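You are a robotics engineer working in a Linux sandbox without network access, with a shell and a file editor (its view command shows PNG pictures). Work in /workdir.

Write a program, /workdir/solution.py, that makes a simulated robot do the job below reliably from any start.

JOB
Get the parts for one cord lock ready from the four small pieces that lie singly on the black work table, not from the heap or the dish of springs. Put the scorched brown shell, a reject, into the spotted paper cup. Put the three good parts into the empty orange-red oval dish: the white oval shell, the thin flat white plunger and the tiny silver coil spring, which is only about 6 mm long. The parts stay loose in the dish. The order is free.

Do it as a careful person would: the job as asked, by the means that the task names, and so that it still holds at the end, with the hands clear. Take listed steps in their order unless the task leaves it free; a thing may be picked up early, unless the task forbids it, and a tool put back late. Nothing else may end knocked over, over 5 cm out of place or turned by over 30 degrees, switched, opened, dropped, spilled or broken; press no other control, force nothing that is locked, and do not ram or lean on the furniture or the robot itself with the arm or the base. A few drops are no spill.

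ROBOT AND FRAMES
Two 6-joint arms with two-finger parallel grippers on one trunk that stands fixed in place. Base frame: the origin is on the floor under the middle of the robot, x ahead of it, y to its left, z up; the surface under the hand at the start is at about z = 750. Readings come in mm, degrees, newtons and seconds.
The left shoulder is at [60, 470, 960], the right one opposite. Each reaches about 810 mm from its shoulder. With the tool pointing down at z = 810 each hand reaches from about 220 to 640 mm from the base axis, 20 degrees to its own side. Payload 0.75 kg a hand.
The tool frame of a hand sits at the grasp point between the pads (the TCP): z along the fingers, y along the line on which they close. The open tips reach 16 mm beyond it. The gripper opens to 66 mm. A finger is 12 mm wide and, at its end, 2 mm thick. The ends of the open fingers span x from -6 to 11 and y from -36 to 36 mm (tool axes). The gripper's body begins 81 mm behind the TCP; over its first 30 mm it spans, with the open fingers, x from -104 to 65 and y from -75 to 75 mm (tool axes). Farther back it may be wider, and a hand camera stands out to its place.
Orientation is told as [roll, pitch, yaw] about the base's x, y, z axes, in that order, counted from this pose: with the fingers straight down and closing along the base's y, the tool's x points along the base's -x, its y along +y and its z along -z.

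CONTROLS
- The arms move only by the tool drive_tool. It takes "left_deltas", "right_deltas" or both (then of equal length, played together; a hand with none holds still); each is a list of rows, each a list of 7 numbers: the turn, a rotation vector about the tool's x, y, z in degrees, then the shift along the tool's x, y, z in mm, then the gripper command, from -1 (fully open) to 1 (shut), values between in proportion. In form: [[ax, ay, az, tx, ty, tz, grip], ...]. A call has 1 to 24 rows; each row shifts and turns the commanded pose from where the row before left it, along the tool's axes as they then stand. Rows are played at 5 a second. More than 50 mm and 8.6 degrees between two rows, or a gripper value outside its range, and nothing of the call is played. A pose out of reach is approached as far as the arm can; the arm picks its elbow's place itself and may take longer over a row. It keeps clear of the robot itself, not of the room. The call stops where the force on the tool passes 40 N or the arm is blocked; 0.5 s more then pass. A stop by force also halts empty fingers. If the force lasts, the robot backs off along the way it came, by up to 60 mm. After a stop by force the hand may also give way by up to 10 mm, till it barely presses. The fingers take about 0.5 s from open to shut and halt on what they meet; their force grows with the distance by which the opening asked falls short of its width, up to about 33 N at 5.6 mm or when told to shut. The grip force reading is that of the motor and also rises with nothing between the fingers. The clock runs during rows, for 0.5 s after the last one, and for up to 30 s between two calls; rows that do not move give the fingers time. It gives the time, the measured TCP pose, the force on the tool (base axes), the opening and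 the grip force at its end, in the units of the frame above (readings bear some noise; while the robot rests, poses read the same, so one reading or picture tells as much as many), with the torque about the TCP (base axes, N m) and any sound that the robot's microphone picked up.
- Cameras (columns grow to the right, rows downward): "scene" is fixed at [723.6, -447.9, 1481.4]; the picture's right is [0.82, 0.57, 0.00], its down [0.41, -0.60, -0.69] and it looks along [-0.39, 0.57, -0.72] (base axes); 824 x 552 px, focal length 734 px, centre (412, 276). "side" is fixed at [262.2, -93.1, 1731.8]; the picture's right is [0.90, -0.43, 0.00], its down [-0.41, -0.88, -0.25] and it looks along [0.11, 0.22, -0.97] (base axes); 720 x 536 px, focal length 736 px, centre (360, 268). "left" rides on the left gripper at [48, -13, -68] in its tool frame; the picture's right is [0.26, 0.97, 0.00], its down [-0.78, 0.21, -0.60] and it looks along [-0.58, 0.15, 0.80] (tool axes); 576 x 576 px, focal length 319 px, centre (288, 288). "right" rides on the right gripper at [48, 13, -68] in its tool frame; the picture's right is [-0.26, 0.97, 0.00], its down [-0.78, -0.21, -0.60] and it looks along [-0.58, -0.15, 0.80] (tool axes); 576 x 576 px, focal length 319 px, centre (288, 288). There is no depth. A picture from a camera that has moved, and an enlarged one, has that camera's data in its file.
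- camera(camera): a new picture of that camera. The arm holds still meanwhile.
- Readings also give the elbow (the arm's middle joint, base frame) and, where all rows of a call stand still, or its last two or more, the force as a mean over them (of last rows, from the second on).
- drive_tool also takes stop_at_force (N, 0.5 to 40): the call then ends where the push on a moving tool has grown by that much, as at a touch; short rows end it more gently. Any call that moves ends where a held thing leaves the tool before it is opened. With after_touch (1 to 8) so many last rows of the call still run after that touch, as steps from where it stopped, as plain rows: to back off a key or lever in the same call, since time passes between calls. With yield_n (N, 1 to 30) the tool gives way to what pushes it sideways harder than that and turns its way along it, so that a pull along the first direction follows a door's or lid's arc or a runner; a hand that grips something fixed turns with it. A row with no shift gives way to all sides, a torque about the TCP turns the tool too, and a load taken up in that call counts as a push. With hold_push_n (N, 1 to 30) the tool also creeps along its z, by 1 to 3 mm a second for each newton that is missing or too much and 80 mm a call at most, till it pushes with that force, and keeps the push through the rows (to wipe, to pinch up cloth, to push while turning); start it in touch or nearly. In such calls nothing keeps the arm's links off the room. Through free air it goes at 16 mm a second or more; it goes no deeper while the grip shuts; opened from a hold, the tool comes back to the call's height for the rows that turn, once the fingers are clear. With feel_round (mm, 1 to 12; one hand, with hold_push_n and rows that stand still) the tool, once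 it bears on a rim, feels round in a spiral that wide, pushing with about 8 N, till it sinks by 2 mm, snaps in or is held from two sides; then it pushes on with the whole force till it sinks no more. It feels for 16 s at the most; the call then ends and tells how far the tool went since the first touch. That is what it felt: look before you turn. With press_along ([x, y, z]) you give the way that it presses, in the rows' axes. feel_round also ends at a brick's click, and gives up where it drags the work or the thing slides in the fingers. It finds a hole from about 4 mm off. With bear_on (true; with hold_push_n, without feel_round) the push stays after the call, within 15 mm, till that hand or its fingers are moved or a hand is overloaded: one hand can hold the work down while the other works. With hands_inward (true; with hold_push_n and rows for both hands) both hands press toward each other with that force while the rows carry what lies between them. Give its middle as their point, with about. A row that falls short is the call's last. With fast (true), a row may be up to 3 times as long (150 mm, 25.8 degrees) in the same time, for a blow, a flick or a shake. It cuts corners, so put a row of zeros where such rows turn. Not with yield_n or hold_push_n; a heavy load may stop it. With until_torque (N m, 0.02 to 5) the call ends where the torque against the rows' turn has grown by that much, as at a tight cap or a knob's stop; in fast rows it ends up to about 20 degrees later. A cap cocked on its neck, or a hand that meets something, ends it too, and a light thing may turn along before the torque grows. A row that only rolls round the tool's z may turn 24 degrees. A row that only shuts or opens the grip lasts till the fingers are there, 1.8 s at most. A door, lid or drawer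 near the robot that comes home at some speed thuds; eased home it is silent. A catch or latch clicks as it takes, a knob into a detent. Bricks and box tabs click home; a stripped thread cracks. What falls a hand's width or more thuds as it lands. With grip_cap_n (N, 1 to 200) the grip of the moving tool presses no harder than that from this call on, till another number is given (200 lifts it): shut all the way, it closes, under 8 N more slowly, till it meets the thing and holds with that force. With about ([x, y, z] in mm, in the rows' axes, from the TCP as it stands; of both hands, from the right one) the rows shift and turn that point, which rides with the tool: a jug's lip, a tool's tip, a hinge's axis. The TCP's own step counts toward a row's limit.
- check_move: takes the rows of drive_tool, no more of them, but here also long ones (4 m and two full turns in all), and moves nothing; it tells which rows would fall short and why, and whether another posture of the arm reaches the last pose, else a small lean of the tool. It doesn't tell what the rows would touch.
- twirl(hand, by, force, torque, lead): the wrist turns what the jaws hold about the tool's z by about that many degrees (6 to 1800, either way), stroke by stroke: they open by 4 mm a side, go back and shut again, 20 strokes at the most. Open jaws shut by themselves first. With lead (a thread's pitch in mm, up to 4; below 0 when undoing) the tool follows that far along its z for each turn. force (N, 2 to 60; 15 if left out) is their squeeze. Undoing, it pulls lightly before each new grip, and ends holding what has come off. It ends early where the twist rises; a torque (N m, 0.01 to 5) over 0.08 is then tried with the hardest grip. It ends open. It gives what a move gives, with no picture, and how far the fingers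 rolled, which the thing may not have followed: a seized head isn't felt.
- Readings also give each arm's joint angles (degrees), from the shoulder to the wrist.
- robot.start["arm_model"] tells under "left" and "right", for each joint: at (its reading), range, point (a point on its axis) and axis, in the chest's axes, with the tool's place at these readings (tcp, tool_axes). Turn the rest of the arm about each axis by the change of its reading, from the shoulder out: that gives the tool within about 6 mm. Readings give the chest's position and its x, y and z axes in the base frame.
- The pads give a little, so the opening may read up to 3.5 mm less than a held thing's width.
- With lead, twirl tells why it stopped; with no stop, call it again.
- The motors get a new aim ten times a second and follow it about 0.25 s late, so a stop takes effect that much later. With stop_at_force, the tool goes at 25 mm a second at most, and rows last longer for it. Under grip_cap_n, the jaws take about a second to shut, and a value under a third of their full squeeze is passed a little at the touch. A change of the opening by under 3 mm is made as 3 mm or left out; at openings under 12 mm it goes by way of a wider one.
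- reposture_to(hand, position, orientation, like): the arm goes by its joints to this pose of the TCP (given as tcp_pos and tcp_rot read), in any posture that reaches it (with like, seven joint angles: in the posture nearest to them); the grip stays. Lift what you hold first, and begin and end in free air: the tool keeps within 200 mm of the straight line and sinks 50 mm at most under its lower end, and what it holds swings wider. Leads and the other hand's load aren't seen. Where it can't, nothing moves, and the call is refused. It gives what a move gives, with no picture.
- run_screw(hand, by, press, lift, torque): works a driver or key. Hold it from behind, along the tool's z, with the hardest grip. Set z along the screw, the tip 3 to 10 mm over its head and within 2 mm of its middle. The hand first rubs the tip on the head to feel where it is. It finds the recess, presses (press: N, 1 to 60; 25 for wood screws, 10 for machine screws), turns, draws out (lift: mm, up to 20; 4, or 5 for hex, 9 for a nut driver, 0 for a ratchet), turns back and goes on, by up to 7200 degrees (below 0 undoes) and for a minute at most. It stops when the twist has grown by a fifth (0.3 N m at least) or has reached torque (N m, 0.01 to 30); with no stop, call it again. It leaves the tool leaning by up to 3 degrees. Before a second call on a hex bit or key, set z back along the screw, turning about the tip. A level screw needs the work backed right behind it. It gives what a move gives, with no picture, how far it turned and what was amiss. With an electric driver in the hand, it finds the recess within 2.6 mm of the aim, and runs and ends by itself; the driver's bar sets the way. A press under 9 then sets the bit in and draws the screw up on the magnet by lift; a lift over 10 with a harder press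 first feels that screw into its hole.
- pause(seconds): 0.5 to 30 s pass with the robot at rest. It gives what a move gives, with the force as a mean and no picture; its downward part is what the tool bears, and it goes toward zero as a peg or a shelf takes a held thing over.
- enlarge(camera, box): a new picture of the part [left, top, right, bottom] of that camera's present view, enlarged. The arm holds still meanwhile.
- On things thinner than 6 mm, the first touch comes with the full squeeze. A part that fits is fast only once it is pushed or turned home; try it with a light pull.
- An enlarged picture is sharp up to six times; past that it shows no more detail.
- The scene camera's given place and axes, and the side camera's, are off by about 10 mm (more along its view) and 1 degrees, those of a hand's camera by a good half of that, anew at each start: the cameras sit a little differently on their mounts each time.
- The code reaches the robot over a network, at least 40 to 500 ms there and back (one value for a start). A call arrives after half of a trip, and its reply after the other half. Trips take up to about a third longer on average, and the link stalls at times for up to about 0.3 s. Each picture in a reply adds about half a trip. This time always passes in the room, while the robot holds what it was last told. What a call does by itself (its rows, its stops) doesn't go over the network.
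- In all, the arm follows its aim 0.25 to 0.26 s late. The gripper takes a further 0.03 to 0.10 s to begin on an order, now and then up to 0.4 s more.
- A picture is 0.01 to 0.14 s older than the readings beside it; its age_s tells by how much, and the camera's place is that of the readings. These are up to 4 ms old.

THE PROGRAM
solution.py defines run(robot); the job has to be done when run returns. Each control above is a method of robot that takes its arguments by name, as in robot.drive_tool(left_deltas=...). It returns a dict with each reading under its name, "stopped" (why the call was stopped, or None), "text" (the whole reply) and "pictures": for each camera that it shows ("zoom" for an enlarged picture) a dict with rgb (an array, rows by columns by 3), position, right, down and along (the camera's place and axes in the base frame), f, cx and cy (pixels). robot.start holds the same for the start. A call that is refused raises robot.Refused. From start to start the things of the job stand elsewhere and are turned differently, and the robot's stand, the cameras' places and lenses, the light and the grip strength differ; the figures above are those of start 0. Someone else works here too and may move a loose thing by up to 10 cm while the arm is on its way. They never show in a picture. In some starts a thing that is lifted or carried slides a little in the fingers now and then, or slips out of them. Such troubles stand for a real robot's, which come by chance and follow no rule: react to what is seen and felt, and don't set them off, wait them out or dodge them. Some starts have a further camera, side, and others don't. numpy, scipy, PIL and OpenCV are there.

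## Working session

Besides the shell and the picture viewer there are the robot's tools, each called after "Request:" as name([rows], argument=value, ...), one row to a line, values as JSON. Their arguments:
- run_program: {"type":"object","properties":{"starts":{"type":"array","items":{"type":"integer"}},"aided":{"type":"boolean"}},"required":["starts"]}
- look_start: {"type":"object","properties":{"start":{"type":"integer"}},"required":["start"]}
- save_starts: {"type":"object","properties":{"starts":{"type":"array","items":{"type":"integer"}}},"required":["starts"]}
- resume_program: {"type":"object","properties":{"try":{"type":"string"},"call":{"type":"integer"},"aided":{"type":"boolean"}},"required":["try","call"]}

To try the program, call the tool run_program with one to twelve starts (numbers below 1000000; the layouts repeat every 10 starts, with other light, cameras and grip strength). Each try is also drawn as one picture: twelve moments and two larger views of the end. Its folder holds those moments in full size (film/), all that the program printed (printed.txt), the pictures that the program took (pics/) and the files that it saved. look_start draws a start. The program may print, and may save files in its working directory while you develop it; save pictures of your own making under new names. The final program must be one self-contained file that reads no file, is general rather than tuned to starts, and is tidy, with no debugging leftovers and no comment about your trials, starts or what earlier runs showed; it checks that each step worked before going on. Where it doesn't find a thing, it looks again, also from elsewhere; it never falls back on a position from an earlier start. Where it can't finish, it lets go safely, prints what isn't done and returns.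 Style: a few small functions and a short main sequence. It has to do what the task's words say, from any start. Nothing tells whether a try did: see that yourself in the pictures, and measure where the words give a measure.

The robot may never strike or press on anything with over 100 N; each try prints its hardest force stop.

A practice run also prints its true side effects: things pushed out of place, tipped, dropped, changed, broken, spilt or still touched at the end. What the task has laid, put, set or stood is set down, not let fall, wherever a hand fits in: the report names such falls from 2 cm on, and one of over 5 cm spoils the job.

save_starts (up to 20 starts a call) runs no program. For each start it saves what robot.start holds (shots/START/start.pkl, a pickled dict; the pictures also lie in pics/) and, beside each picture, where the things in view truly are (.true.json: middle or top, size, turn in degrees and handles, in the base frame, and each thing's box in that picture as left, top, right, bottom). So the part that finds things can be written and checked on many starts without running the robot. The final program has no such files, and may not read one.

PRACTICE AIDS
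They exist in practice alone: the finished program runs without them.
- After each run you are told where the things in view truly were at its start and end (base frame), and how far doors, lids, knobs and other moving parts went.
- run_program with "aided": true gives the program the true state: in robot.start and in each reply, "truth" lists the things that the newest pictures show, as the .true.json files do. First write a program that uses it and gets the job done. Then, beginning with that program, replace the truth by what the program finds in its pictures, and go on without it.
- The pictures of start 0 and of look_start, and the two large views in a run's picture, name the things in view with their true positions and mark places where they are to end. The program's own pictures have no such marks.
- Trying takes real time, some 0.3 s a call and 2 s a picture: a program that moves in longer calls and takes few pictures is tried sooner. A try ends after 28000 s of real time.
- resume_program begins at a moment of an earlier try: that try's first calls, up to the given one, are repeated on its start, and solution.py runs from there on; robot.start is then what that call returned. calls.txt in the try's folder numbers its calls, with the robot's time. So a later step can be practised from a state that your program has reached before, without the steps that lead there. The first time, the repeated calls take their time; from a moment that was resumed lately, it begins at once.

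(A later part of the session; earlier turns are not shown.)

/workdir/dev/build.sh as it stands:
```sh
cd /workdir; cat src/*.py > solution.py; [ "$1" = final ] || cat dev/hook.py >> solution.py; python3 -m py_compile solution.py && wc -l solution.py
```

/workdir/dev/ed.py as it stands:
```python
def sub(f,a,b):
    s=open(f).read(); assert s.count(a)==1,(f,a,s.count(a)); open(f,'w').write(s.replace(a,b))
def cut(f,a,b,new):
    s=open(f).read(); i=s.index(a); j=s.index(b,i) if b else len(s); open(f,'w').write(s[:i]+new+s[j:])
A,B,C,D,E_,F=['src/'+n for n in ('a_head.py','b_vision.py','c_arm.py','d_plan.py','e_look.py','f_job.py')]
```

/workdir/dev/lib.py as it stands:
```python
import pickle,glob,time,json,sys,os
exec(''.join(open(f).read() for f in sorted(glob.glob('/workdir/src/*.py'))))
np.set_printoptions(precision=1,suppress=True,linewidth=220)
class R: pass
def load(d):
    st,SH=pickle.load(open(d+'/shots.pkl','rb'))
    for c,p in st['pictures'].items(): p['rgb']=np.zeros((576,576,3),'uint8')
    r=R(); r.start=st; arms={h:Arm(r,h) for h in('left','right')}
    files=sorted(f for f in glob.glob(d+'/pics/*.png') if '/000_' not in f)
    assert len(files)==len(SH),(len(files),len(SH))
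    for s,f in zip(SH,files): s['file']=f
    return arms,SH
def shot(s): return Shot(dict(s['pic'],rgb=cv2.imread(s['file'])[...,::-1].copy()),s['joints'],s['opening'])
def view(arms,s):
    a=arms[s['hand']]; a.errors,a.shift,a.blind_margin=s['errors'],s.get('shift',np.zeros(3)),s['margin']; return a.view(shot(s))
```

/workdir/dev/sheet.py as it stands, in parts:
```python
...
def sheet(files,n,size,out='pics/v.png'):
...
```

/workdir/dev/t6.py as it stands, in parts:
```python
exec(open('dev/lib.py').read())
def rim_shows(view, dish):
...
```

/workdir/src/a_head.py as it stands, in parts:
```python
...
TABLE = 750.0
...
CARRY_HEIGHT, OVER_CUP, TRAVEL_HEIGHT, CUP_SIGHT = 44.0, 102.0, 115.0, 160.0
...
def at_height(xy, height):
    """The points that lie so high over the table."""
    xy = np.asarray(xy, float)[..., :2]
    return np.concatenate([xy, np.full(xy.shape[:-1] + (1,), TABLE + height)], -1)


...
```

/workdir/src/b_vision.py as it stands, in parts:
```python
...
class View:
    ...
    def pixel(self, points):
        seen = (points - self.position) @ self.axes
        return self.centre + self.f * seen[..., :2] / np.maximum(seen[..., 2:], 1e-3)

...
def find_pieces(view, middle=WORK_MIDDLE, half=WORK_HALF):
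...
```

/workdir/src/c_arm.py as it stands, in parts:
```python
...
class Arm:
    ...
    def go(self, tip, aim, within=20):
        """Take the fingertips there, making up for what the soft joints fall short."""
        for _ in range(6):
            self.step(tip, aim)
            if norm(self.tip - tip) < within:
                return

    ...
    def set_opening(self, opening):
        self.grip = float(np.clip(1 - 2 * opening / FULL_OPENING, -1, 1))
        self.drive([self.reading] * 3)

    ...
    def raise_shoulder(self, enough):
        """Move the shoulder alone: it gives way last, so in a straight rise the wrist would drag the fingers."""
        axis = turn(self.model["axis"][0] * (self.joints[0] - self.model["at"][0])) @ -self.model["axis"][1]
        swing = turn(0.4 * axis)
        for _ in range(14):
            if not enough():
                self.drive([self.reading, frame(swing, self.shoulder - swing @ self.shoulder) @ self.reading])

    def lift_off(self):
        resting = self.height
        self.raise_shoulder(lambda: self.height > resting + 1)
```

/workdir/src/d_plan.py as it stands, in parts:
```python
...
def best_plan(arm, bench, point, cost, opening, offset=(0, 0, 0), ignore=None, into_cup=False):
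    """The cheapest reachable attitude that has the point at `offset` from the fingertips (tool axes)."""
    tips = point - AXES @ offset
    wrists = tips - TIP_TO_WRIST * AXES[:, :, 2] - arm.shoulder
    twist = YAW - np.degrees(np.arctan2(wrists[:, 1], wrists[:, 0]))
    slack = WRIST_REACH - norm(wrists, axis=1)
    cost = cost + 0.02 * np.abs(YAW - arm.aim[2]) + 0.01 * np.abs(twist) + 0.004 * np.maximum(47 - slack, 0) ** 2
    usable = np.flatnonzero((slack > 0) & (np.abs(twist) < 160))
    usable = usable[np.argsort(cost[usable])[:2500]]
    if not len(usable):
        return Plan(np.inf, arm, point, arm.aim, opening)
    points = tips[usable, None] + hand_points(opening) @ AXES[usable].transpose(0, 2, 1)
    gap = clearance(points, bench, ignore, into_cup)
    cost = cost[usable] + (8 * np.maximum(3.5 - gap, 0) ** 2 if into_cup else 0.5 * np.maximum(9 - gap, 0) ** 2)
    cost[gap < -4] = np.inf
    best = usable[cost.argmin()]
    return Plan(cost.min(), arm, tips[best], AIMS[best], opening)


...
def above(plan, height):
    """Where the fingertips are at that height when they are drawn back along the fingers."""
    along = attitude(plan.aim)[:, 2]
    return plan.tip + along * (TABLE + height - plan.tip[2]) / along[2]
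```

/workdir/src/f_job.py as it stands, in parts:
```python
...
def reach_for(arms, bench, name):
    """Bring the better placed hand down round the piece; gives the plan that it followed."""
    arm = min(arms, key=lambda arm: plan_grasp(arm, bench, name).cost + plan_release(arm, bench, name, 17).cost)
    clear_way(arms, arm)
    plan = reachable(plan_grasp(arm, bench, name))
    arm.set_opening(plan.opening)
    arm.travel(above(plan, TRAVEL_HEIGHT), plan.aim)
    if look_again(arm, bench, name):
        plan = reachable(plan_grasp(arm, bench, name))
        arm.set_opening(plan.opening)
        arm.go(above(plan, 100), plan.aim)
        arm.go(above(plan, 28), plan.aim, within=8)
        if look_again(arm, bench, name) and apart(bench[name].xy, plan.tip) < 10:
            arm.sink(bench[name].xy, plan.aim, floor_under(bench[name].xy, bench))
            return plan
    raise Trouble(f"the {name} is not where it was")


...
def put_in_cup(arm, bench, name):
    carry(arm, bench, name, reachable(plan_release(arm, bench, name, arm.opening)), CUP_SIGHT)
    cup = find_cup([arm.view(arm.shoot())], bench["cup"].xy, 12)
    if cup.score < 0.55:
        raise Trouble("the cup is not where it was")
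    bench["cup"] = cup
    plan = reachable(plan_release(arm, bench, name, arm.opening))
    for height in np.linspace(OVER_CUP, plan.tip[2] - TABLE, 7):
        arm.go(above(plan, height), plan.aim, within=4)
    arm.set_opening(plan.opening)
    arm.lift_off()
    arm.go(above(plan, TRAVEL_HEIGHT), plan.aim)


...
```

Request:
run_program(starts=[0,2,9], aided=true)

```text
start 0: the program ran to its end; ended at 327 s after 284 calls; force stops 0; side effects: none; picture: runs/008_start0/film.png
truly, at the start (base frame, mm): scorched reject shell middle [550.0, 30.0, 754.0], turned 90.0 degrees; spotted paper cup middle [600.0, 116.0, 788.0], turned -15.0 degrees; cord lock shell middle [370.0, 120.0, 754.0], turned 180.0 degrees; orange dish middle [426.0, -56.0, 763.0], turned -89.0 degrees; cord lock plunger middle [290.0, -110.0, 752.0], turned 0.0 degrees; bench scale tare button middle [534.0, -185.0, 769.0], slid to -0.0 (shut 0.0, open 2.0); bench scale middle [620.0, -130.0, 759.0], turned -90.0 degrees; parts scoop middle [598.0, -262.0, 771.0], turned 180.0 degrees
truly, at the end (base frame, mm): scorched reject shell middle [600.0, 114.0, 758.0], turned 91.0 degrees; spotted paper cup middle [598.0, 116.0, 788.0], turned -15.0 degrees; cord lock shell middle [422.0, -18.0, 758.0], turned 138.0 degrees; orange dish middle [426.0, -56.0, 763.0], turned -89.0 degrees; cord lock plunger middle [423.0, -95.0, 756.0], turned 0.0 degrees; small spring middle [423.0, -72.0, 755.0], turned 62.0 degrees; spring stock bag middle [572.0, -445.0, 761.0]; shell stock bag middle [569.0, -552.0, 766.0]; bench scale tare button middle [534.0, -185.0, 769.0], slid to -0.0 (shut 0.0, open 2.0); parts scoop middle [598.0, -262.0, 771.0], turned 180.0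 degrees; plastic tub middle [605.0, -650.0, 793.0], turned 90.0 degrees
truly, parts that move: bench scale tare button slides from 0 (shut) to 2 (open) mm: -0 at the start, -0 to -0 on the way, -0 at the end; work lamp switch slides from 0 (shut) to 2 (open) mm: -0 at the start, -0 to -0 on the way, -0 at the end
With the spring: the spring is not where it was.
With the spring: the spring is not where it was.
All four pieces are in place.

start 2: the program ran to its end; ended at 333 s after 258 calls; force stops 0; side effects: none; picture: runs/008_start2/film.png
truly, at the start (base frame, mm): scorched reject shell middle [500.0, 130.0, 754.0], turned 90.0 degrees; spotted paper cup middle [429.0, 149.0, 788.0], turned -114.0 degrees; cord lock shell middle [320.0, 220.0, 754.0], turned 180.0 degrees; orange dish middle [327.0, -42.0, 763.0], turned 91.0 degrees; cord lock plunger middle [240.0, -10.0, 752.0], turned 0.0 degrees; bench scale tare button middle [484.0, -85.0, 769.0], slid to -0.0 (shut 0.0, open 2.0); bench scale middle [570.0, -30.0, 759.0], turned -90.0 degrees; parts scoop middle [548.0, -162.0, 771.0], turned 180.0 degrees; work lamp middle [730.0, 111.0, 978.0], turned 0.0 degrees; spring stock bag middle [522.0, -345.0, 761.0]
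truly, at the end (base frame, mm): scorched reject shell middle [428.0, 160.0, 758.0], turned 87.0 degrees; spotted paper cup middle [426.0, 152.0, 788.0], turned -115.0 degrees; cord lock shell middle [325.0, 2.0, 758.0], turned -180.0 degrees; orange dish middle [327.0, -40.0, 763.0], turned 91.0 degrees; cord lock plunger middle [330.0, -77.0, 756.0], turned -5.0 degrees; small spring middle [325.0, -36.0, 755.0], turned 92.0 degrees; shell stock bag middle [519.0, -452.0, 766.0]; spring stock bag middle [522.0, -345.0, 761.0]; plastic tub middle [555.0, -550.0, 793.0], turned 90.0 degrees; lid middle [280.0, -750.0, 809.0], turned 90.0 degrees; lidded box middle [280.0, -750.0, 780.0], turned 90.0 degrees; clear cup middle [655.0, -365.0, 785.0], turned 90.0 degrees; cord lock plunger middle [630.0, -526.0, 752.0], turned 50.0 degrees; parts scoop middle [548.0, -162.0, 771.0], turned 180.0 degrees; bench scale tare button middle [484.0, -85.0, 769.0], slid to -0.0 (shut 0.0, open 2.0)
truly, parts that move: bench scale tare button slides from 0 (shut) to 2 (open) mm: -0 at the start, -0 to -0 on the way, -0 at the end; work lamp switch slides from 0 (shut) to 2 (open) mm: -0 at the start, -0 to -0 on the way, -0 at the end
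All four pieces are in place.

start 9: the program ran to its end; ended at 320 s after 249 calls; force stops 0; side effects: none; picture: runs/008_start9/film.png
truly, at the start (base frame, mm): scorched reject shell middle [550.0, 30.0, 754.0], turned 90.0 degrees; spotted paper cup middle [617.0, 42.0, 788.0], turned -177.0 degrees; cord lock shell middle [370.0, 120.0, 754.0], turned 180.0 degrees; orange dish middle [430.0, -70.0, 763.0], turned 90.0 degrees; cord lock plunger middle [290.0, -110.0, 752.0], turned 0.0 degrees; bench scale tare button middle [534.0, -185.0, 769.0], slid to -0.0 (shut 0.0, open 2.0); bench scale middle [620.0, -130.0, 759.0], turned -90.0 degrees; parts scoop middle [598.0, -262.0, 771.0], turned 180.0 degrees
truly, at the end (base frame, mm): scorched reject shell middle [612.0, 40.0, 758.0], turned 87.0 degrees; spotted paper cup middle [614.0, 42.0, 788.0], turned -179.0 degrees; cord lock shell middle [426.0, -35.0, 758.0], turned 153.0 degrees; orange dish middle [430.0, -74.0, 763.0], turned 90.0 degrees; cord lock plunger middle [427.0, -109.0, 756.0], turned 0.0 degrees; small spring middle [427.0, -78.0, 755.0], turned 90.0 degrees; spring stock bag middle [572.0, -445.0, 761.0]; shell stock bag middle [569.0, -552.0, 766.0]; bench scale tare button middle [534.0, -185.0, 769.0], slid to -0.0 (shut 0.0, open 2.0); parts scoop middle [598.0, -262.0, 771.0], turned 180.0 degrees; plastic tub middle [605.0, -650.0, 793.0], turned 90.0 degrees
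truly, parts that move: bench scale tare button slides from 0 (shut) to 2 (open) mm: -0 at the start, -0 to -0 on the way, -0 at the end; work lamp switch slides from 0 (shut) to 2 (open) mm: -0 at the start, -0 to -0 on the way, -0 at the end
All four pieces are in place.
```

```bash
cd /workdir; grep -v "    step\|plan_\|errors" runs/008_start0/log.txt | cut -c1-150 | sed -n '18,175p' | grep -v "shot\|open\|lift" | head -90
```

```text
38 57s sight_fingertips left dish[427.9 -49.9] 90.98591312204218 s0.34 err[1.9 6.1] ->  cpu0.1
38 57s calibrate left ->  cpu2.2
38 57s find_cup -> cup[595.6 112. ]  s0.48 err[-4.4 -4. ] cpu2.4
38 57s take_stock ->  cpu10.9
38 57s    dish[420.2 -59.7] 91.49710415695992 s0.41 err[-5.8 -3.7]
38 57s    plunger[ 287.3 -114.4] w15.9@90/21.3 s1.0 err[-2.7 -4.4]
38 57s    shell[367.8 118.5] w18.2@93/24.4 s1.0 err[-2.2 -1.5]
38 57s    spring[287.1  -3.8] w3.0@96/11.1 s17.3 err[-0.9 -3.8]
38 57s    reject[549.   27.5] w16.9@0/24.5 s1.0 err[-1.  -2.5]
38 57s    cup[595.6 112. ]  s0.48 err[-4.4 -4. ]
42 69s spot left dish -> dish[422. -58.] 92 s0.89 err[-4. -2.] cpu0.2
42 69s look_into dish ->  cpu0.3
42 69s in_place shell -> False cpu0.3
45 73s close_look left shell -> shell[364.9 114.9] w17.2@90/24.3 s1.0 err[-5.1 -5.1] cpu0.1
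50 77s close_look left shell -> shell[367.2 114.5] w17.5@90/24.2 s1.0 err[-2.8 -5.5] cpu0.1
62 88s reach_for shell -> plan left c0.5 tip[364.9 114.9 750. ] aim[0. 0. 0.] o32.7 cpu1.2
69 94s take left shell -> None cpu0.0
72 98s dish_unmoved dish[422. -58.] 92 s0.89 err[-4. -2.] -> True cpu0.0
88 112s put_in_dish left shell -> None cpu0.2
92 116s spot left dish -> dish[422. -58.] 92 s0.85 err[-4. -3.] cpu0.2
92 116s look_into dish ->  cpu0.3
93 116s close_look left shell -> shell[420.7 -22. ] w16.7@45/23.4 s1.0 err[-2.3 -4. ] cpu0.0
93 116s in_place shell -> True cpu0.3
93 116s settle shell -> True cpu1.9
96 119s spot left dish -> dish[422. -58.] 92 s0.89 err[-4. -3.] cpu0.2
96 119s look_into dish ->  cpu0.2
96 119s in_place plunger -> False cpu0.2
100 128s close_look right plunger -> plunger[ 287.5 -112.4] w15.9@90/20.6 s1.0 err[-2.5 -2.4] cpu0.1
104 132s close_look right plunger -> plunger[ 288.2 -111.2] w16.0@90/20.5 s1.0 err[-1.8 -1.2] cpu0.1
111 138s reach_for plunger -> plan right c0.6 tip[ 287.5 -112.4  750. ] aim[0. 0. 0.] o31.4 cpu1.2
117 144s take right plunger -> None cpu0.0
119 145s dish_unmoved dish[422. -58.] 92 s0.89 err[-4. -3.] -> True cpu0.0
134 159s put_in_dish right plunger -> None cpu0.2
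138 163s spot right dish -> dish[422. -61.] 92 s0.82 err[-4. -5.] cpu0.2
138 163s look_into dish ->  cpu0.2
139 163s close_look right plunger -> plunger[420.1 -99.4] w15.8@90/20.8 s1.0 err[-2.9 -4.4] cpu0.0
139 163s in_place plunger -> True cpu0.3
139 163s settle plunger -> True cpu2.0
142 165s spot right dish -> dish[422. -61.] 92 s0.82 err[-4. -5.] cpu0.2
142 165s look_into dish ->  cpu0.2
142 165s in_place spring -> False cpu0.2
145 170s close_look right spring -> spring[286.1  -3.5] w3.3@90/11.1 s24.9 err[-1.9 -3.5] cpu0.0
149 173s close_look right spring -> None cpu0.0
149 173s reach_for spring TROUBLE the spring is not where it was
154 179s spot right dish -> dish[422. -61.] 92 s0.85 err[-4. -5.] cpu0.2
154 179s look_into dish ->  cpu0.2
154 179s in_place spring -> False cpu0.2
158 182s close_look right spring -> spring[286.5  -4.5] w3.3@90/11.2 s31.4 err[-1.5 -4.5] cpu0.0
158 182s spot right spring -> spring[286.5  -4.5] w3.3@90/11.2 s31.4 err[-1.5 -4.5] cpu0.4
158 182s search spring -> None cpu0.4
161 187s close_look right spring -> spring[286.   -3.5] w3.3@90/10.9 s26.5 err[-2.  -3.5] cpu0.0
165 191s close_look right spring -> None cpu0.0
165 191s reach_for spring TROUBLE the spring is not where it was
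170 197s spot right dish -> dish[422. -61.] 92 s0.86 err[-4. -5.] cpu0.2
170 197s look_into dish ->  cpu0.2
170 197s in_place spring -> False cpu0.2
174 200s close_look right spring -> None cpu0.1
175 200s close_look right spring -> spring[286.2  -4.3] w3.3@90/11.3 s32.4 err[-1.8 -4.3] cpu0.0
175 200s spot right spring -> spring[286.2  -4.3] w3.3@90/11.3 s32.4 err[-1.8 -4.3] cpu0.4
175 200s search spring -> None cpu0.5
179 206s close_look right spring -> spring[286.3  -3.5] w3.3@90/11.0 s27.0 err[-1.7 -3.5] cpu0.0
183 210s close_look right spring -> spring[287.   -1.7] w3.3@90/11.4 s26.1 err[-1.  -1.7] cpu0.0
191 216s reach_for spring -> plan right c0.6 tip[286.3  -3.5 750. ] aim[0. 0. 0.] o18.8 cpu1.2
197 222s take right spring -> None cpu0.0
199 224s dish_unmoved dish[422. -61.] 92 s0.86 err[-4. -5.] -> True cpu0.0
209 233s put_in_dish right spring -> None cpu0.1
213 237s spot right dish -> dish[422. -61.] 92 s0.82 err[-4. -5.] cpu0.2
213 237s look_into dish ->  cpu0.3
214 237s close_look right spring -> spring[421.  -76.1] w4.5@63/12.9 s26.0 err[-2.  -4.1] cpu0.0
214 237s in_place spring -> True cpu0.3
214 237s settle spring -> True cpu5.7
218 247s find_cup -> cup[594.  110.8]  s1.00 err[-6.  -5.2] cpu0.3
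218 247s spot left cup -> cup[594.  110.8]  s1.00 err[-6.  -5.2] cpu0.3
218 247s look_into cup ->  cpu0.4
218 247s brown_in_cup cup[594.  110.8]  s1.00 err[-6.  -5.2] -> False cpu0.0
218 247s in_place reject -> False cpu0.4
223 257s close_look left reject -> reject[546.4  24.8] w16.5@0/22.1 s1.0 err[-3.6 -5.2] cpu0.1
228 262s close_look left reject -> reject[549.4  23.8] w16.7@0/21.9 s1.0 err[-0.6 -6.2] cpu0.0
239 271s reach_for reject -> plan left c18.9 tip[546.4  24.8 750. ] aim[ 20.8 -18.7 -42. ] o36.5 cpu1.2
```

```bash
cd /workdir && for s in 2 9; do grep -A62 "take . *[a-z]* reject" runs/008_start$s/log.txt | head -40 | cut -c1-170; echo; done
```

```text
218 283s take left reject -> None cpu0.0
218 283s plan_release left reject 15.7 -> plan left c15.6 tip[427.4 151.8 793. ] aim[   0.   -0. -102.] o20.7 cpu0.8
219 285s     step l to [498.4 131.  865. ] [  -7.4   -6.4 -102.1] err [ 0.8  0.7 -0.3] [0.2 0.  0.4] h113.0 f [ 0.4 -1.  -6.8] w15.7
220 286s     step l to [427.4 151.8 910. ] [   0.   -0. -102.] err [ 3.8 -1.   8.4] [ 0.6 -0.2  0.3] h168.3 f [ 16.4 -12.3   0.8] w15.7
221 286s     shot l 37
221 286s find_cup 12 -> cup[426.8 149.6]  s0.92 err[-2.2  0.6] cpu0.0
221 286s plan_release left reject 15.7 -> plan left c15.6 tip[427.4 152.6 793. ] aim[   0.   -0. -102.] o20.7 cpu1.0
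222 289s     step l to [427.4 152.6 852. ] [   0.   -0. -102.] err [ 2.3 -1.8 19.1] [ 2.2 -1.3 -0.2] h120.6 f [ 2.  -0.4  5.8] w15.7
223 290s     step l to [427.4 152.6 852. ] [   0.   -0. -102.] err [-3.5 -1.1 -1.3] [-0.2 -0.2 -0.2] h100.6 f [-5.3  4.2  2.7] w15.7
224 291s     step l to [427.4 152.6 842.2] [   0.   -0. -102.] err [-2.5  1.1 -2.8] [-0.8  0.4 -0.3] h89.2 f [-12.7   9.3   2.9] w15.7
225 292s     step l to [427.4 152.6 832.3] [   0.   -0. -102.] err [ 3.  -1.4  2.6] [ 0.3 -0.2 -0.1] h84.9 f [-4.1  2.1  5.6] w15.7
226 293s     step l to [427.4 152.6 832.3] [   0.   -0. -102.] err [ 1.6 -0.1 -0.8] [ 0.2 -0.2  0.1] h81.5 f [-7.5  6.1  1.5] w15.7
227 294s     step l to [427.4 152.6 822.5] [   0.   -0. -102.] err [1.3 0.1 2.1] [ 0.2 -0.1  0.1] h74.5 f [ 1.9 -0.5  6.1] w15.7
228 295s     step l to [427.4 152.6 812.7] [   0.   -0. -102.] err [-0.   0.3 -0.7] [-0.3  0.3  0. ] h61.9 f [1.2 1.  5.1] w15.7
229 296s     step l to [427.4 152.6 802.8] [   0.   -0. -102.] err [ 0.3 -0.1  0.2] [ 0.2 -0.2  0.1] h53.0 f [ 2.4 -1.3  5.9] w15.7
230 297s     step l to [427.4 152.6 793. ] [   0.   -0. -102.] err [-1.4  0.8 -1.6] [-0.2  0.2 -0.2] h41.3 f [-5.1  4.6  4. ] w15.7
231 299s     open l 20.7 -> 21.7 0.1 h40.5
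238 307s     lift [-0.6 -0.1  3. ] 7 push-9.7
239 308s     step l to [427.4 152.6 865. ] [   0.   -0. -102.] err [0.1 0.9 0.1] [ 0.5 -0.   0.2] h115.0 f [ 1.3 -0.2 -8.2] w21.3
239 308s put_in_cup left reject -> None cpu1.9
240 310s     open l 66.0 -> 65.8 0.2 h117.2
241 311s     step l to [423.4 133.4 899.8] [   2.5   11.7 -102. ] err [ 3.3  0.3 18.4] [ 1.8 -1.5  0.6] h165.9 f [-12.4  14.2  -2.7] w65.8
242 311s     shot l 38
242 311s find_cup -> cup[423.2 152.4]  s1.00 err[-2.8  0.4] cpu0.3
242 311s spot left cup -> cup[423.2 152.4]  s1.00 err[-2.8  0.4] cpu0.3
242 311s look_into cup ->  cpu0.3
242 311s brown_in_cup cup[423.2 152.4]  s1.00 err[-2.8  0.4] -> True cpu0.0
242 311s in_place reject -> True cpu0.3
242 311s settle reject -> True cpu4.4
243 313s     open l 66.0 -> 65.8 0.0 h166.5
244 318s     step l to [313.5 -20.7 918.8] [ 8.6 -5.1  6. ] err [ 3.4  2.1 -2.3] [ 0.8  0.7 -0.3] h162.4 f [-7.8 17.5 -1.2] w65.8
245 318s     shot l 39
245 318s spot left dish -> dish[329. -37.] 96 s0.75 err[2. 3.] cpu0.2
245 318s look_into dish ->  cpu0.2
246 318s     shot l 40 [327.5   1.4 752. ] 32
246 318s close_look left shell -> shell[327.4   3.1] w17.2@90/23.8 s1.0 err[2.4 1.1] cpu0.1
246 318s in_place shell -> True cpu0.3
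246 318s settle shell -> True cpu0.3
247 320s     open l 66.0 -> 65.8 0.0 h161.9
248 321s     step l to [313.5 -20.7 918.8] [ 8.6 -5.1  6. ] err [ 1.5 -0.8 -3.1] [0.3 0.1 0.1] h161.4 f [ 3.5 -6.8  2.5] w65.8

213 266s take left reject -> None cpu0.0
213 266s plan_release left reject 19.2 -> plan left c42.3 tip[616.1  29.6 812.9] aim[ 26.8 -24.1 -42. ] o24.2 cpu0.1
214 268s     step l to [549.2  19.2 865. ] [ 21.5 -19.4 -41.9] err [-2.   1.  -3.2] [-0.3  0.4  0.1] h109.1 f [-0.3  0.7 -8.9] w19.2
215 269s     step l to [563.7  76.8 910. ] [ 26.8 -24.1 -42. ] err [ 0.3 -1.9  5.8] [-0.1 -0.3 -0.1] h162.5 f [ 20.6 -15.5  -1.2] w19.2
216 269s     shot l 37
216 269s find_cup 12 -> cup[609.6  36.4]  s0.82 err[-7.4 -5.6] cpu0.0
216 269s plan_release left reject 19.2 -> plan left c41.6 tip[614.9  31.6 812.9] aim[ 26.8 -24.1 -42. ] o24.2 cpu0.1
217 271s     step l to [593.8  50.6 852. ] [ 26.8 -24.1 -42. ] err [-0.1  1.4 22.8] [ 1.2 -1.4 -0.2] h121.4 f [-16.8  12.7   1.1] w19.2
218 272s     step l to [593.8  50.6 852. ] [ 26.8 -24.1 -42. ] err [ 1.6 -1.4  1.9] [ 0.5 -0.2  0.3] h100.6 f [-19.3  15.7   0.3] w19.2
219 273s     step l to [597.3  47.5 845.5] [ 26.8 -24.1 -42. ] err [-0.4 -0.5  0.3] [-0.1  0.3 -0.1] h92.5 f [-21.4  15.2   0.4] w19.2
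220 274s     step l to [600.8  44.3 839. ] [ 26.8 -24.1 -42. ] err [-1.7  0.5 -1.3] [-0.3  0.2 -0.2] h84.4 f [-20.7  13.8   3.2] w19.2
221 275s     step l to [604.4  41.1 832.4] [ 26.8 -24.1 -42. ] err [ 0.7 -1.2  0.3] [-0.  -0.3  0.2] h79.5 f [-22.1  14.8   2.9] w19.2
222 276s     step l to [607.9  38.  825.9] [ 26.8 -24.1 -42. ] err [1.3 0.4 0.9] [ 0.2 -0.1 -0. ] h73.5 f [-22.6  17.    2.5] w19.2
223 277s     step l to [611.4  34.8 819.4] [ 26.8 -24.1 -42. ] err [ 1.2  0.8 -0.4] [ 0.1 -0.1  0.1] h65.7 f [-24.1  17.6   2.2] w19.2
224 278s     step l to [614.9  31.6 812.9] [ 26.8 -24.1 -42. ] err [-0.9 -0.2  0.4] [ 0.  -0.   0.1] h60.0 f [-25.1  18.9   1.5] w19.2
225 280s     open l 24.2 -> 24.3 0.0 h59.5
226 281s     lift [ 2.3 -0.1  4.8] 1 push2.1
227 283s     step l to [586.8  56.9 865. ] [ 26.8 -24.1 -42. ] err [ -5.   -1.7 -26. ] [-1.5  1.  -0. ] h85.9 f [ 20.2 -16.4  -3.9] w24.3
228 284s     step l to [586.8  56.9 865. ] [ 26.8 -24.1 -42. ] err [-0.4  1.3 -1.9] [-0.1  0.1 -0.2] h109.9 f [10.8 -9.6 -6.4] w24.3
228 284s put_in_cup left reject -> None cpu0.2
229 285s     open l 66.0 -> 65.6 0.1 h110.6
231 292s     step l to [572.5  69.5 892.3] [ 17.2 -17.8 120. ] err [ 4.1  2.5 18.1] [ 1.4 -0.5  0.1] h154.1 f [-14.1  10.9  -5.1] w65.6
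232 292s     shot l 38
232 292s find_cup -> cup[607.2  34.4]  s1.00 err[-6.8 -7.6] cpu0.3
232 292s spot left cup -> cup[607.2  34.4]  s1.00 err[-6.8 -7.6] cpu0.3
232 292s look_into cup ->  cpu0.4
232 292s brown_in_cup cup[607.2  34.4]  s1.00 err[-6.8 -7.6] -> True cpu0.0
232 292s in_place reject -> True cpu0.4
232 292s settle reject -> True cpu1.7
233 294s     open l 66.0 -> 65.6 0.0 h155.1
234 300s     step l to [392.  -43.2 912.5] [ 14.7 -13.6  -6. ] err [ 0.2  0.7 -5.5] [0.7 0.7 0.6] h148.7 f [-6.1 10.6 -5.6] w65.6
235 300s     shot l 39
235 300s spot left dish -> dish[425. -76.] 92 s0.90 err[-5. -2.] cpu0.2
235 300s look_into dish ->  cpu0.3
236 300s     shot l 40 [424.6 -37.7 752. ] 32
236 300s close_look left shell -> shell[424.2 -40.8] w17.0@63/22.7 s1.0 err[-1.8 -5.8] cpu0.1
236 300s in_place shell -> True cpu0.3
236 300s settle shell -> True cpu0.3
237 302s     open l 66.0 -> 65.6 0.0 h149.4
238 303s     step l to [392.  -37.2 912.5] [ 14.7 -13.6  -6. ] err [-0.8 -1.3 -9.5] [-0.2  1.1 -0.4] h145.1 f [ 15.5 -23.9  -0.4] w65.6
```

```bash
cd /workdir && cat > dev/show.py <<'E'
# usage: show.py run n1 n2 ...  (call numbers): pictures with the blind mask and detections
exec(open('dev/lib.py').read())
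sys.path.insert(0,'dev'); from sheet import sheet
ims=[]
for a in sys.argv[1:]:
    if '_' in a: arms,SH=load('runs/'+a); d=a; continue
    s=[s for s in SH if s['n']==int(a)][0]; v=view(arms,s); im=v.rgb[...,::-1].copy()
    im[cv2.morphologyEx(v.free,cv2.MORPH_GRADIENT,np.ones((3,3)))>0]=(255,255,0)
    ps=find_pieces(v,s['args'][0][:2],1.3*s['args'][1]) if s['args'] else find_pieces(v)
    for p in ps:
        u=tuple(int(x) for x in v.pixel(at_height(p.xy,2))); cv2.circle(im,u,18,(0,255,0),1); cv2.putText(im,f"{p.name[:3]}{p.strength:.0f}",(u[0]+15,u[1]),0,0.7,(0,255,0),2)
    cv2.putText(im,f"{d} {a}",(5,im.shape[0]-10),0,0.8,(0,255,255),2); ims.append(im)
n=min(4,len(ims)); sheet(ims,n,430 if n>2 else 576)
E
python3 dev/show.py 008_start0 149 165 183 214
```

```text
(no output)
```

View /workdir/pics/v.png

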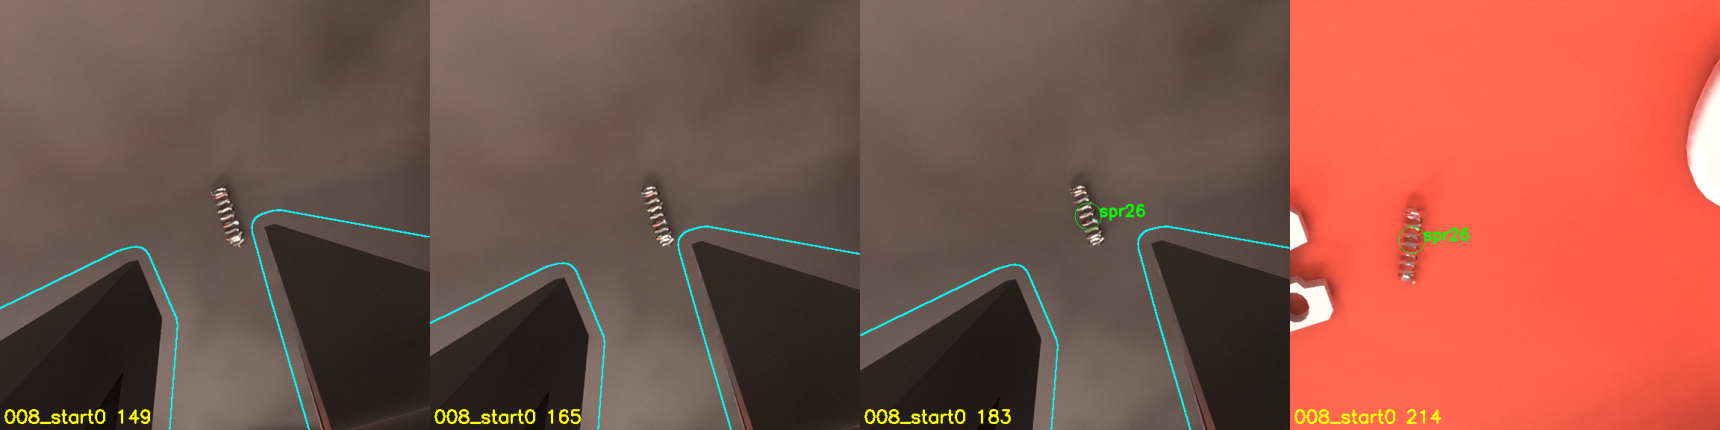

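```bash
cd /workdir && python3 - <<'E'
exec(open('dev/ed.py').read())
sub(F,'arm.go(above(plan, 28), plan.aim, within=8)','arm.go(above(plan, CARRY_HEIGHT), plan.aim, within=6)')
sub(F,'''    for height in np.linspace(OVER_CUP, plan.tip[2] - TABLE, 7):
        arm.go(above(plan, height), plan.aim, within=4)
    arm.set_opening(plan.opening)
    arm.lift_off()
    arm.go(above(plan, TRAVEL_HEIGHT), plan.aim)
''','''    way_in = [above(plan, height) for height in np.linspace(OVER_CUP, plan.tip[2] - TABLE, 7)]
    for tip in way_in:
        arm.go(tip, plan.aim, within=4)
    arm.set_opening(plan.opening)
    arm.lift_off()
    for tip in way_in[-3::-1]:
        arm.go(tip, plan.aim, within=6)
''')
sub(C,'''        resting = self.height
        self.raise_shoulder(lambda: self.height > resting + 1)''','''        resting = self.joints[1]
        self.raise_shoulder(lambda: self.joints[1] < resting - 0.25)''')
sub(D,'8 * np.maximum(3.5 - gap, 0) ** 2','6 * np.maximum(5 - gap, 0) ** 2')
E
sh dev/build.sh; python3 -c "
import pickle;st,_=pickle.load(open('runs/007_start0/shots.pkl','rb'));print(st['arm_model']['right']['axis'][:2], st['arm_model']['right']['at'])"
```

```text
898 solution.py
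[[0.0, 0.0, 1.0], [-0.7916, 0.611, 0.0]] [52.34, 18.88, 0.0, 68.37, 0.01, 93.39, 52.26]
```

Request:
run_program(starts=[1,3,4,5,7,8], aided=true)

```text
start 1: the program ran to its end; ended at 1280 s after 814 calls; force stops 0; side effects: none; picture: runs/009_start1/film.png
truly, at the start (base frame, mm): scorched reject shell middle [500.0, 80.0, 754.0], turned 90.0 degrees; spotted paper cup middle [436.0, 232.0, 788.0], turned 27.0 degrees; cord lock shell middle [320.0, 170.0, 754.0], turned -180.0 degrees; orange dish middle [338.0, -74.0, 763.0], turned 82.0 degrees; cord lock plunger middle [240.0, -60.0, 752.0], turned 0.0 degrees; bench scale tare button middle [484.0, -135.0, 769.0], slid to -0.0 (shut 0.0, open 2.0); bench scale middle [570.0, -80.0, 759.0], turned -90.0 degrees; parts scoop middle [548.0, -212.0, 771.0], turned -180.0 degrees
truly, at the end (base frame, mm): scorched reject shell middle [500.0, 80.0, 754.0], turned 90.0 degrees; spotted paper cup middle [436.0, 232.0, 788.0], turned 27.0 degrees; cord lock shell middle [339.0, -37.0, 758.0], turned 180.0 degrees; orange dish middle [338.0, -74.0, 763.0], turned 82.0 degrees; cord lock plunger middle [335.0, -114.0, 756.0], turned 0.0 degrees; small spring middle [366.0, -75.0, 755.0], turned 95.0 degrees; spring stock bag middle [522.0, -395.0, 761.0]; shell stock bag middle [519.0, -501.0, 766.0]; plastic tub middle [555.0, -600.0, 793.0], turned 90.0 degrees; parts scoop middle [548.0, -212.0, 771.0], turned -180.0 degrees; bench scale tare button middle [484.0, -135.0, 769.0], slid to -0.0 (shut 0.0, open 2.0); clear cup middle [655.0, -415.0, 785.0], turned 90.0 degrees; lid middle [280.0, -800.0, 809.0], turned 90.0 degrees; cord lock plunger middle [630.0,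 -576.0, 752.0], turned 50.0 degrees; lidded box middle [280.0, -800.0, 780.0], turned 90.0 degrees
truly, parts that move: bench scale tare button slides from 0 (shut) to 2 (open) mm: -0 at the start, -0 to -0 on the way, -0 at the end; work lamp switch slides from 0 (shut) to 2 (open) mm: -0 at the start, -0 to -0 on the way, -0 at the end
With the reject: the cup does not show from above.
With the reject: the cup does not show from above.
With the reject: the cup does not show from above.
With the reject: the cup does not show from above.
With the reject: the cup does not show from above.
With the reject: the cup does not show from above.
With the reject: the cup does not show from above.
With the reject: the cup does not show from above.
With the reject: the cup does not show from above.
With the reject: the cup does not show from above.
With the reject: the cup does not show from above.
With the reject: the cup does not show from above.
Not in place: reject

start 3: the program ran to its end; ended at 284 s after 267 calls; force stops 0; side effects: none; picture: runs/009_start3/film.png
truly, at the start (base frame, mm): scorched reject shell middle [500.0, 80.0, 754.0], turned 90.0 degrees; spotted paper cup middle [579.0, 196.0, 788.0], turned -172.0 degrees; cord lock shell middle [320.0, 170.0, 754.0], turned 180.0 degrees; orange dish middle [380.0, -20.0, 763.0], turned 90.0 degrees; cord lock plunger middle [240.0, -60.0, 752.0], turned 0.0 degrees; bench scale tare button middle [484.0, -135.0, 769.0], slid to -0.0 (shut 0.0, open 2.0); bench scale middle [570.0, -80.0, 759.0], turned -90.0 degrees; parts scoop middle [548.0, -212.0, 771.0], turned 180.0 degrees; work lamp middle [730.0, 61.0, 978.0], turned 0.0 degrees; spring stock bag middle [522.0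, -395.0, 761.0]
truly, at the end (base frame, mm): scorched reject shell middle [582.0, 194.0, 758.0], turned -24.0 degrees; spotted paper cup middle [579.0, 196.0, 788.0], turned -171.0 degrees; cord lock shell middle [379.0, 23.0, 758.0], turned 168.0 degrees; orange dish middle [380.0, -20.0, 763.0], turned 90.0 degrees; cord lock plunger middle [383.0, -54.0, 756.0], turned 1.0 degrees; small spring middle [380.0, -25.0, 755.0], turned 91.0 degrees; spring stock bag middle [522.0, -395.0, 761.0]; shell stock bag middle [519.0, -502.0, 766.0]; plastic tub middle [555.0, -600.0, 793.0], turned 90.0 degrees; parts scoop middle [548.0, -212.0, 771.0], turned 180.0 degrees; bench scale tare button middle [484.0, -135.0, 769.0], slid to -0.0 (shut 0.0, open 2.0); clear cup middle [655.0, -415.0, 785.0], turned 90.0 degrees; cord lock plunger middle [630.0, -576.0, 752.0], turned 50.0 degrees
truly, parts that move: bench scale tare button slides from 0 (shut) to 2 (open) mm: -0 at the start, -0 to -0 on the way, -0 at the end; work lamp switch slides from 0 (shut) to 2 (open) mm: -0 at the start, -0 to -0 on the way, -0 at the end
All four pieces are in place.

start 4: the program ran to its end; ended at 393 s after 284 calls; force stops 0; side effects: none; picture: runs/009_start4/film.png
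truly, at the start (base frame, mm): scorched reject shell middle [550.0, 130.0, 754.0], turned 90.0 degrees; spotted paper cup middle [612.0, 272.0, 788.0], turned 82.0 degrees; cord lock shell middle [370.0, 220.0, 754.0], turned 180.0 degrees; orange dish middle [430.0, 30.0, 763.0], turned 90.0 degrees; cord lock plunger middle [290.0, -10.0, 752.0], turned 0.0 degrees; bench scale tare button middle [534.0, -85.0, 769.0], slid to -0.0 (shut 0.0, open 2.0); bench scale middle [620.0, -30.0, 759.0], turned -90.0 degrees; parts scoop middle [598.0, -162.0, 771.0], turned 180.0 degrees
truly, at the end (base frame, mm): scorched reject shell middle [614.0, 276.0, 758.0], turned 1.0 degrees; spotted paper cup middle [612.0, 274.0, 788.0], turned 86.0 degrees; cord lock shell middle [429.0, 71.0, 758.0], turned 180.0 degrees; orange dish middle [432.0, 27.0, 763.0], turned 90.0 degrees; cord lock plunger middle [428.0, -8.0, 756.0], turned 9.0 degrees; small spring middle [431.0, 33.0, 755.0], turned 55.0 degrees; shell stock bag middle [569.0, -452.0, 766.0]; spring stock bag middle [572.0, -345.0, 761.0]; lid middle [330.0, -750.0, 809.0], turned 90.0 degrees; plastic tub middle [605.0, -550.0, 793.0], turned 90.0 degrees; lidded box middle [330.0, -750.0, 780.0], turned 90.0 degrees
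truly, parts that move: bench scale tare button slides from 0 (shut) to 2 (open) mm: -0 at the start, -0 to -0 on the way, -0 at the end; work lamp switch slides from 0 (shut) to 2 (open) mm: -0 at the start, -0 to -0 on the way, -0 at the end
All four pieces are in place.

start 5: the program ran to its end; ended at 277 s after 269 calls; force stops 0; side effects: none; picture: runs/009_start5/film.png
truly, at the start (base frame, mm): scorched reject shell middle [500.0, 130.0, 754.0], turned 90.0 degrees; spotted paper cup middle [544.0, 250.0, 788.0], turned 152.0 degrees; cord lock shell middle [320.0, 220.0, 754.0], turned -180.0 degrees; orange dish middle [364.0, 36.0, 763.0], turned 90.0 degrees; cord lock plunger middle [240.0, -10.0, 752.0], turned 0.0 degrees; bench scale tare button middle [484.0, -85.0, 769.0], slid to -0.0 (shut 0.0, open 2.0); bench scale middle [570.0, -30.0, 759.0], turned -90.0 degrees; parts scoop middle [548.0, -162.0, 771.0], turned -180.0 degrees
truly, at the end (base frame, mm): scorched reject shell middle [540.0, 249.0, 758.0], turned 90.0 degrees; spotted paper cup middle [542.0, 251.0, 788.0], turned 152.0 degrees; cord lock shell middle [364.0, 78.0, 758.0], turned 180.0 degrees; orange dish middle [363.0, 39.0, 763.0], turned 89.0 degrees; cord lock plunger middle [362.0, 0.0, 756.0], turned 19.0 degrees; small spring middle [359.0, 44.0, 755.0], turned 88.0 degrees; shell stock bag middle [519.0, -451.0, 766.0]; spring stock bag middle [522.0, -345.0, 761.0]; plastic tub middle [555.0, -550.0, 793.0], turned 90.0 degrees; lid middle [280.0, -750.0, 809.0], turned 90.0 degrees; lidded box middle [280.0, -750.0, 780.0], turned 90.0 degrees; clear cup middle [655.0, -365.0, 785.0], turned 90.0 degrees; cord lock plunger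 middle [630.0, -526.0, 752.0], turned 50.0 degrees; parts scoop middle [548.0, -162.0, 771.0], turned -180.0 degrees; cord lock plunger middle [635.0, -566.0, 752.0], turned 70.0 degrees; bench scale tare button middle [484.0, -85.0, 769.0], slid to -0.0 (shut 0.0, open 2.0)
truly, parts that move: bench scale tare button slides from 0 (shut) to 2 (open) mm: -0 at the start, -0 to -0 on the way, -0 at the end; work lamp switch slides from 0 (shut) to 2 (open) mm: -0 at the start, -0 to -0 on the way, -0 at the end
All four pieces are in place.

start 7: the program ran to its end; ended at 306 s after 281 calls; force stops 0; side effects: none; picture: runs/009_start7/film.png
truly, at the start (base frame, mm): scorched reject shell middle [550.0, 30.0, 754.0], turned 90.0 degrees; spotted paper cup middle [591.0, 124.0, 788.0], turned 31.0 degrees; cord lock shell middle [370.0, 120.0, 754.0], turned 180.0 degrees; orange dish middle [430.0, -70.0, 763.0], turned 90.0 degrees; cord lock plunger middle [290.0, -110.0, 752.0], turned 0.0 degrees; bench scale tare button middle [534.0, -185.0, 769.0], slid to -0.0 (shut 0.0, open 2.0); bench scale middle [620.0, -130.0, 759.0], turned -90.0 degrees; parts scoop middle [598.0, -262.0, 771.0], turned 180.0 degrees
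truly, at the end (base frame, mm): scorched reject shell middle [597.0, 121.0, 758.0], turned 97.0 degrees; spotted paper cup middle [593.0, 123.0, 788.0], turned 31.0 degrees; cord lock shell middle [426.0, -34.0, 758.0], turned 150.0 degrees; orange dish middle [429.0, -76.0, 763.0], turned 90.0 degrees; cord lock plunger middle [425.0, -111.0, 756.0], turned 0.0 degrees; small spring middle [424.0, -79.0, 755.0], turned 90.0 degrees; spring stock bag middle [572.0, -445.0, 761.0]; shell stock bag middle [569.0, -552.0, 766.0]; bench scale tare button middle [534.0, -185.0, 769.0], slid to -0.0 (shut 0.0, open 2.0); parts scoop middle [598.0, -262.0, 771.0], turned 180.0 degrees; plastic tub middle [605.0, -650.0, 793.0], turned 90.0 degrees
truly, parts that move: bench scale tare button slides from 0 (shut) to 2 (open) mm: -0 at the start, -0 to -0 on the way, -0 at the end; work lamp switch slides from 0 (shut) to 2 (open) mm: -0 at the start, -0 to -0 on the way, -0 at the end
All four pieces are in place.

start 8: the program ran to its end; ended at 387 s after 305 calls; force stops 0; side effects: none; picture: runs/009_start8/film.png
truly, at the start (base frame, mm): scorched reject shell middle [500.0, 80.0, 754.0], turned 90.0 degrees; spotted paper cup middle [537.0, 211.0, 788.0], turned -54.0 degrees; cord lock shell middle [320.0, 170.0, 754.0], turned -180.0 degrees; orange dish middle [343.0, -5.0, 763.0], turned 86.0 degrees; cord lock plunger middle [240.0, -60.0, 752.0], turned 0.0 degrees; bench scale tare button middle [484.0, -135.0, 769.0], slid to -0.0 (shut 0.0, open 2.0); bench scale middle [570.0, -80.0, 759.0], turned -90.0 degrees; parts scoop middle [548.0, -212.0, 771.0], turned -180.0 degrees
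truly, at the end (base frame, mm): scorched reject shell middle [552.0, 151.0, 758.0], turned 96.0 degrees; spotted paper cup middle [552.0, 149.0, 788.0], turned -58.0 degrees; cord lock shell middle [342.0, 33.0, 758.0], turned 179.0 degrees; orange dish middle [343.0, -6.0, 763.0], turned 86.0 degrees; cord lock plunger middle [340.0, -42.0, 756.0], turned 1.0 degrees; small spring middle [338.0, -11.0, 755.0], turned 91.0 degrees; spring stock bag middle [522.0, -395.0, 761.0]; shell stock bag middle [519.0, -501.0, 766.0]; plastic tub middle [555.0, -600.0, 793.0], turned 90.0 degrees; parts scoop middle [548.0, -212.0, 771.0], turned -180.0 degrees; bench scale tare button middle [484.0, -135.0, 769.0], slid to -0.0 (shut 0.0, open 2.0); clear cup middle [655.0, -415.0, 785.0], turned 90.0 degrees; cord lock plunger middle [630.0, -576.0, 752.0], turned 50.0 degrees
truly, parts that move: bench scale tare button slides from 0 (shut) to 2 (open) mm: -0 at the start, -0 to -0 on the way, -0 at the end; work lamp switch slides from 0 (shut) to 2 (open) mm: -0 at the start, -0 to -0 on the way, -0 at the end
With the reject: the reject is not in the fingers.
All four pieces are in place.
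```

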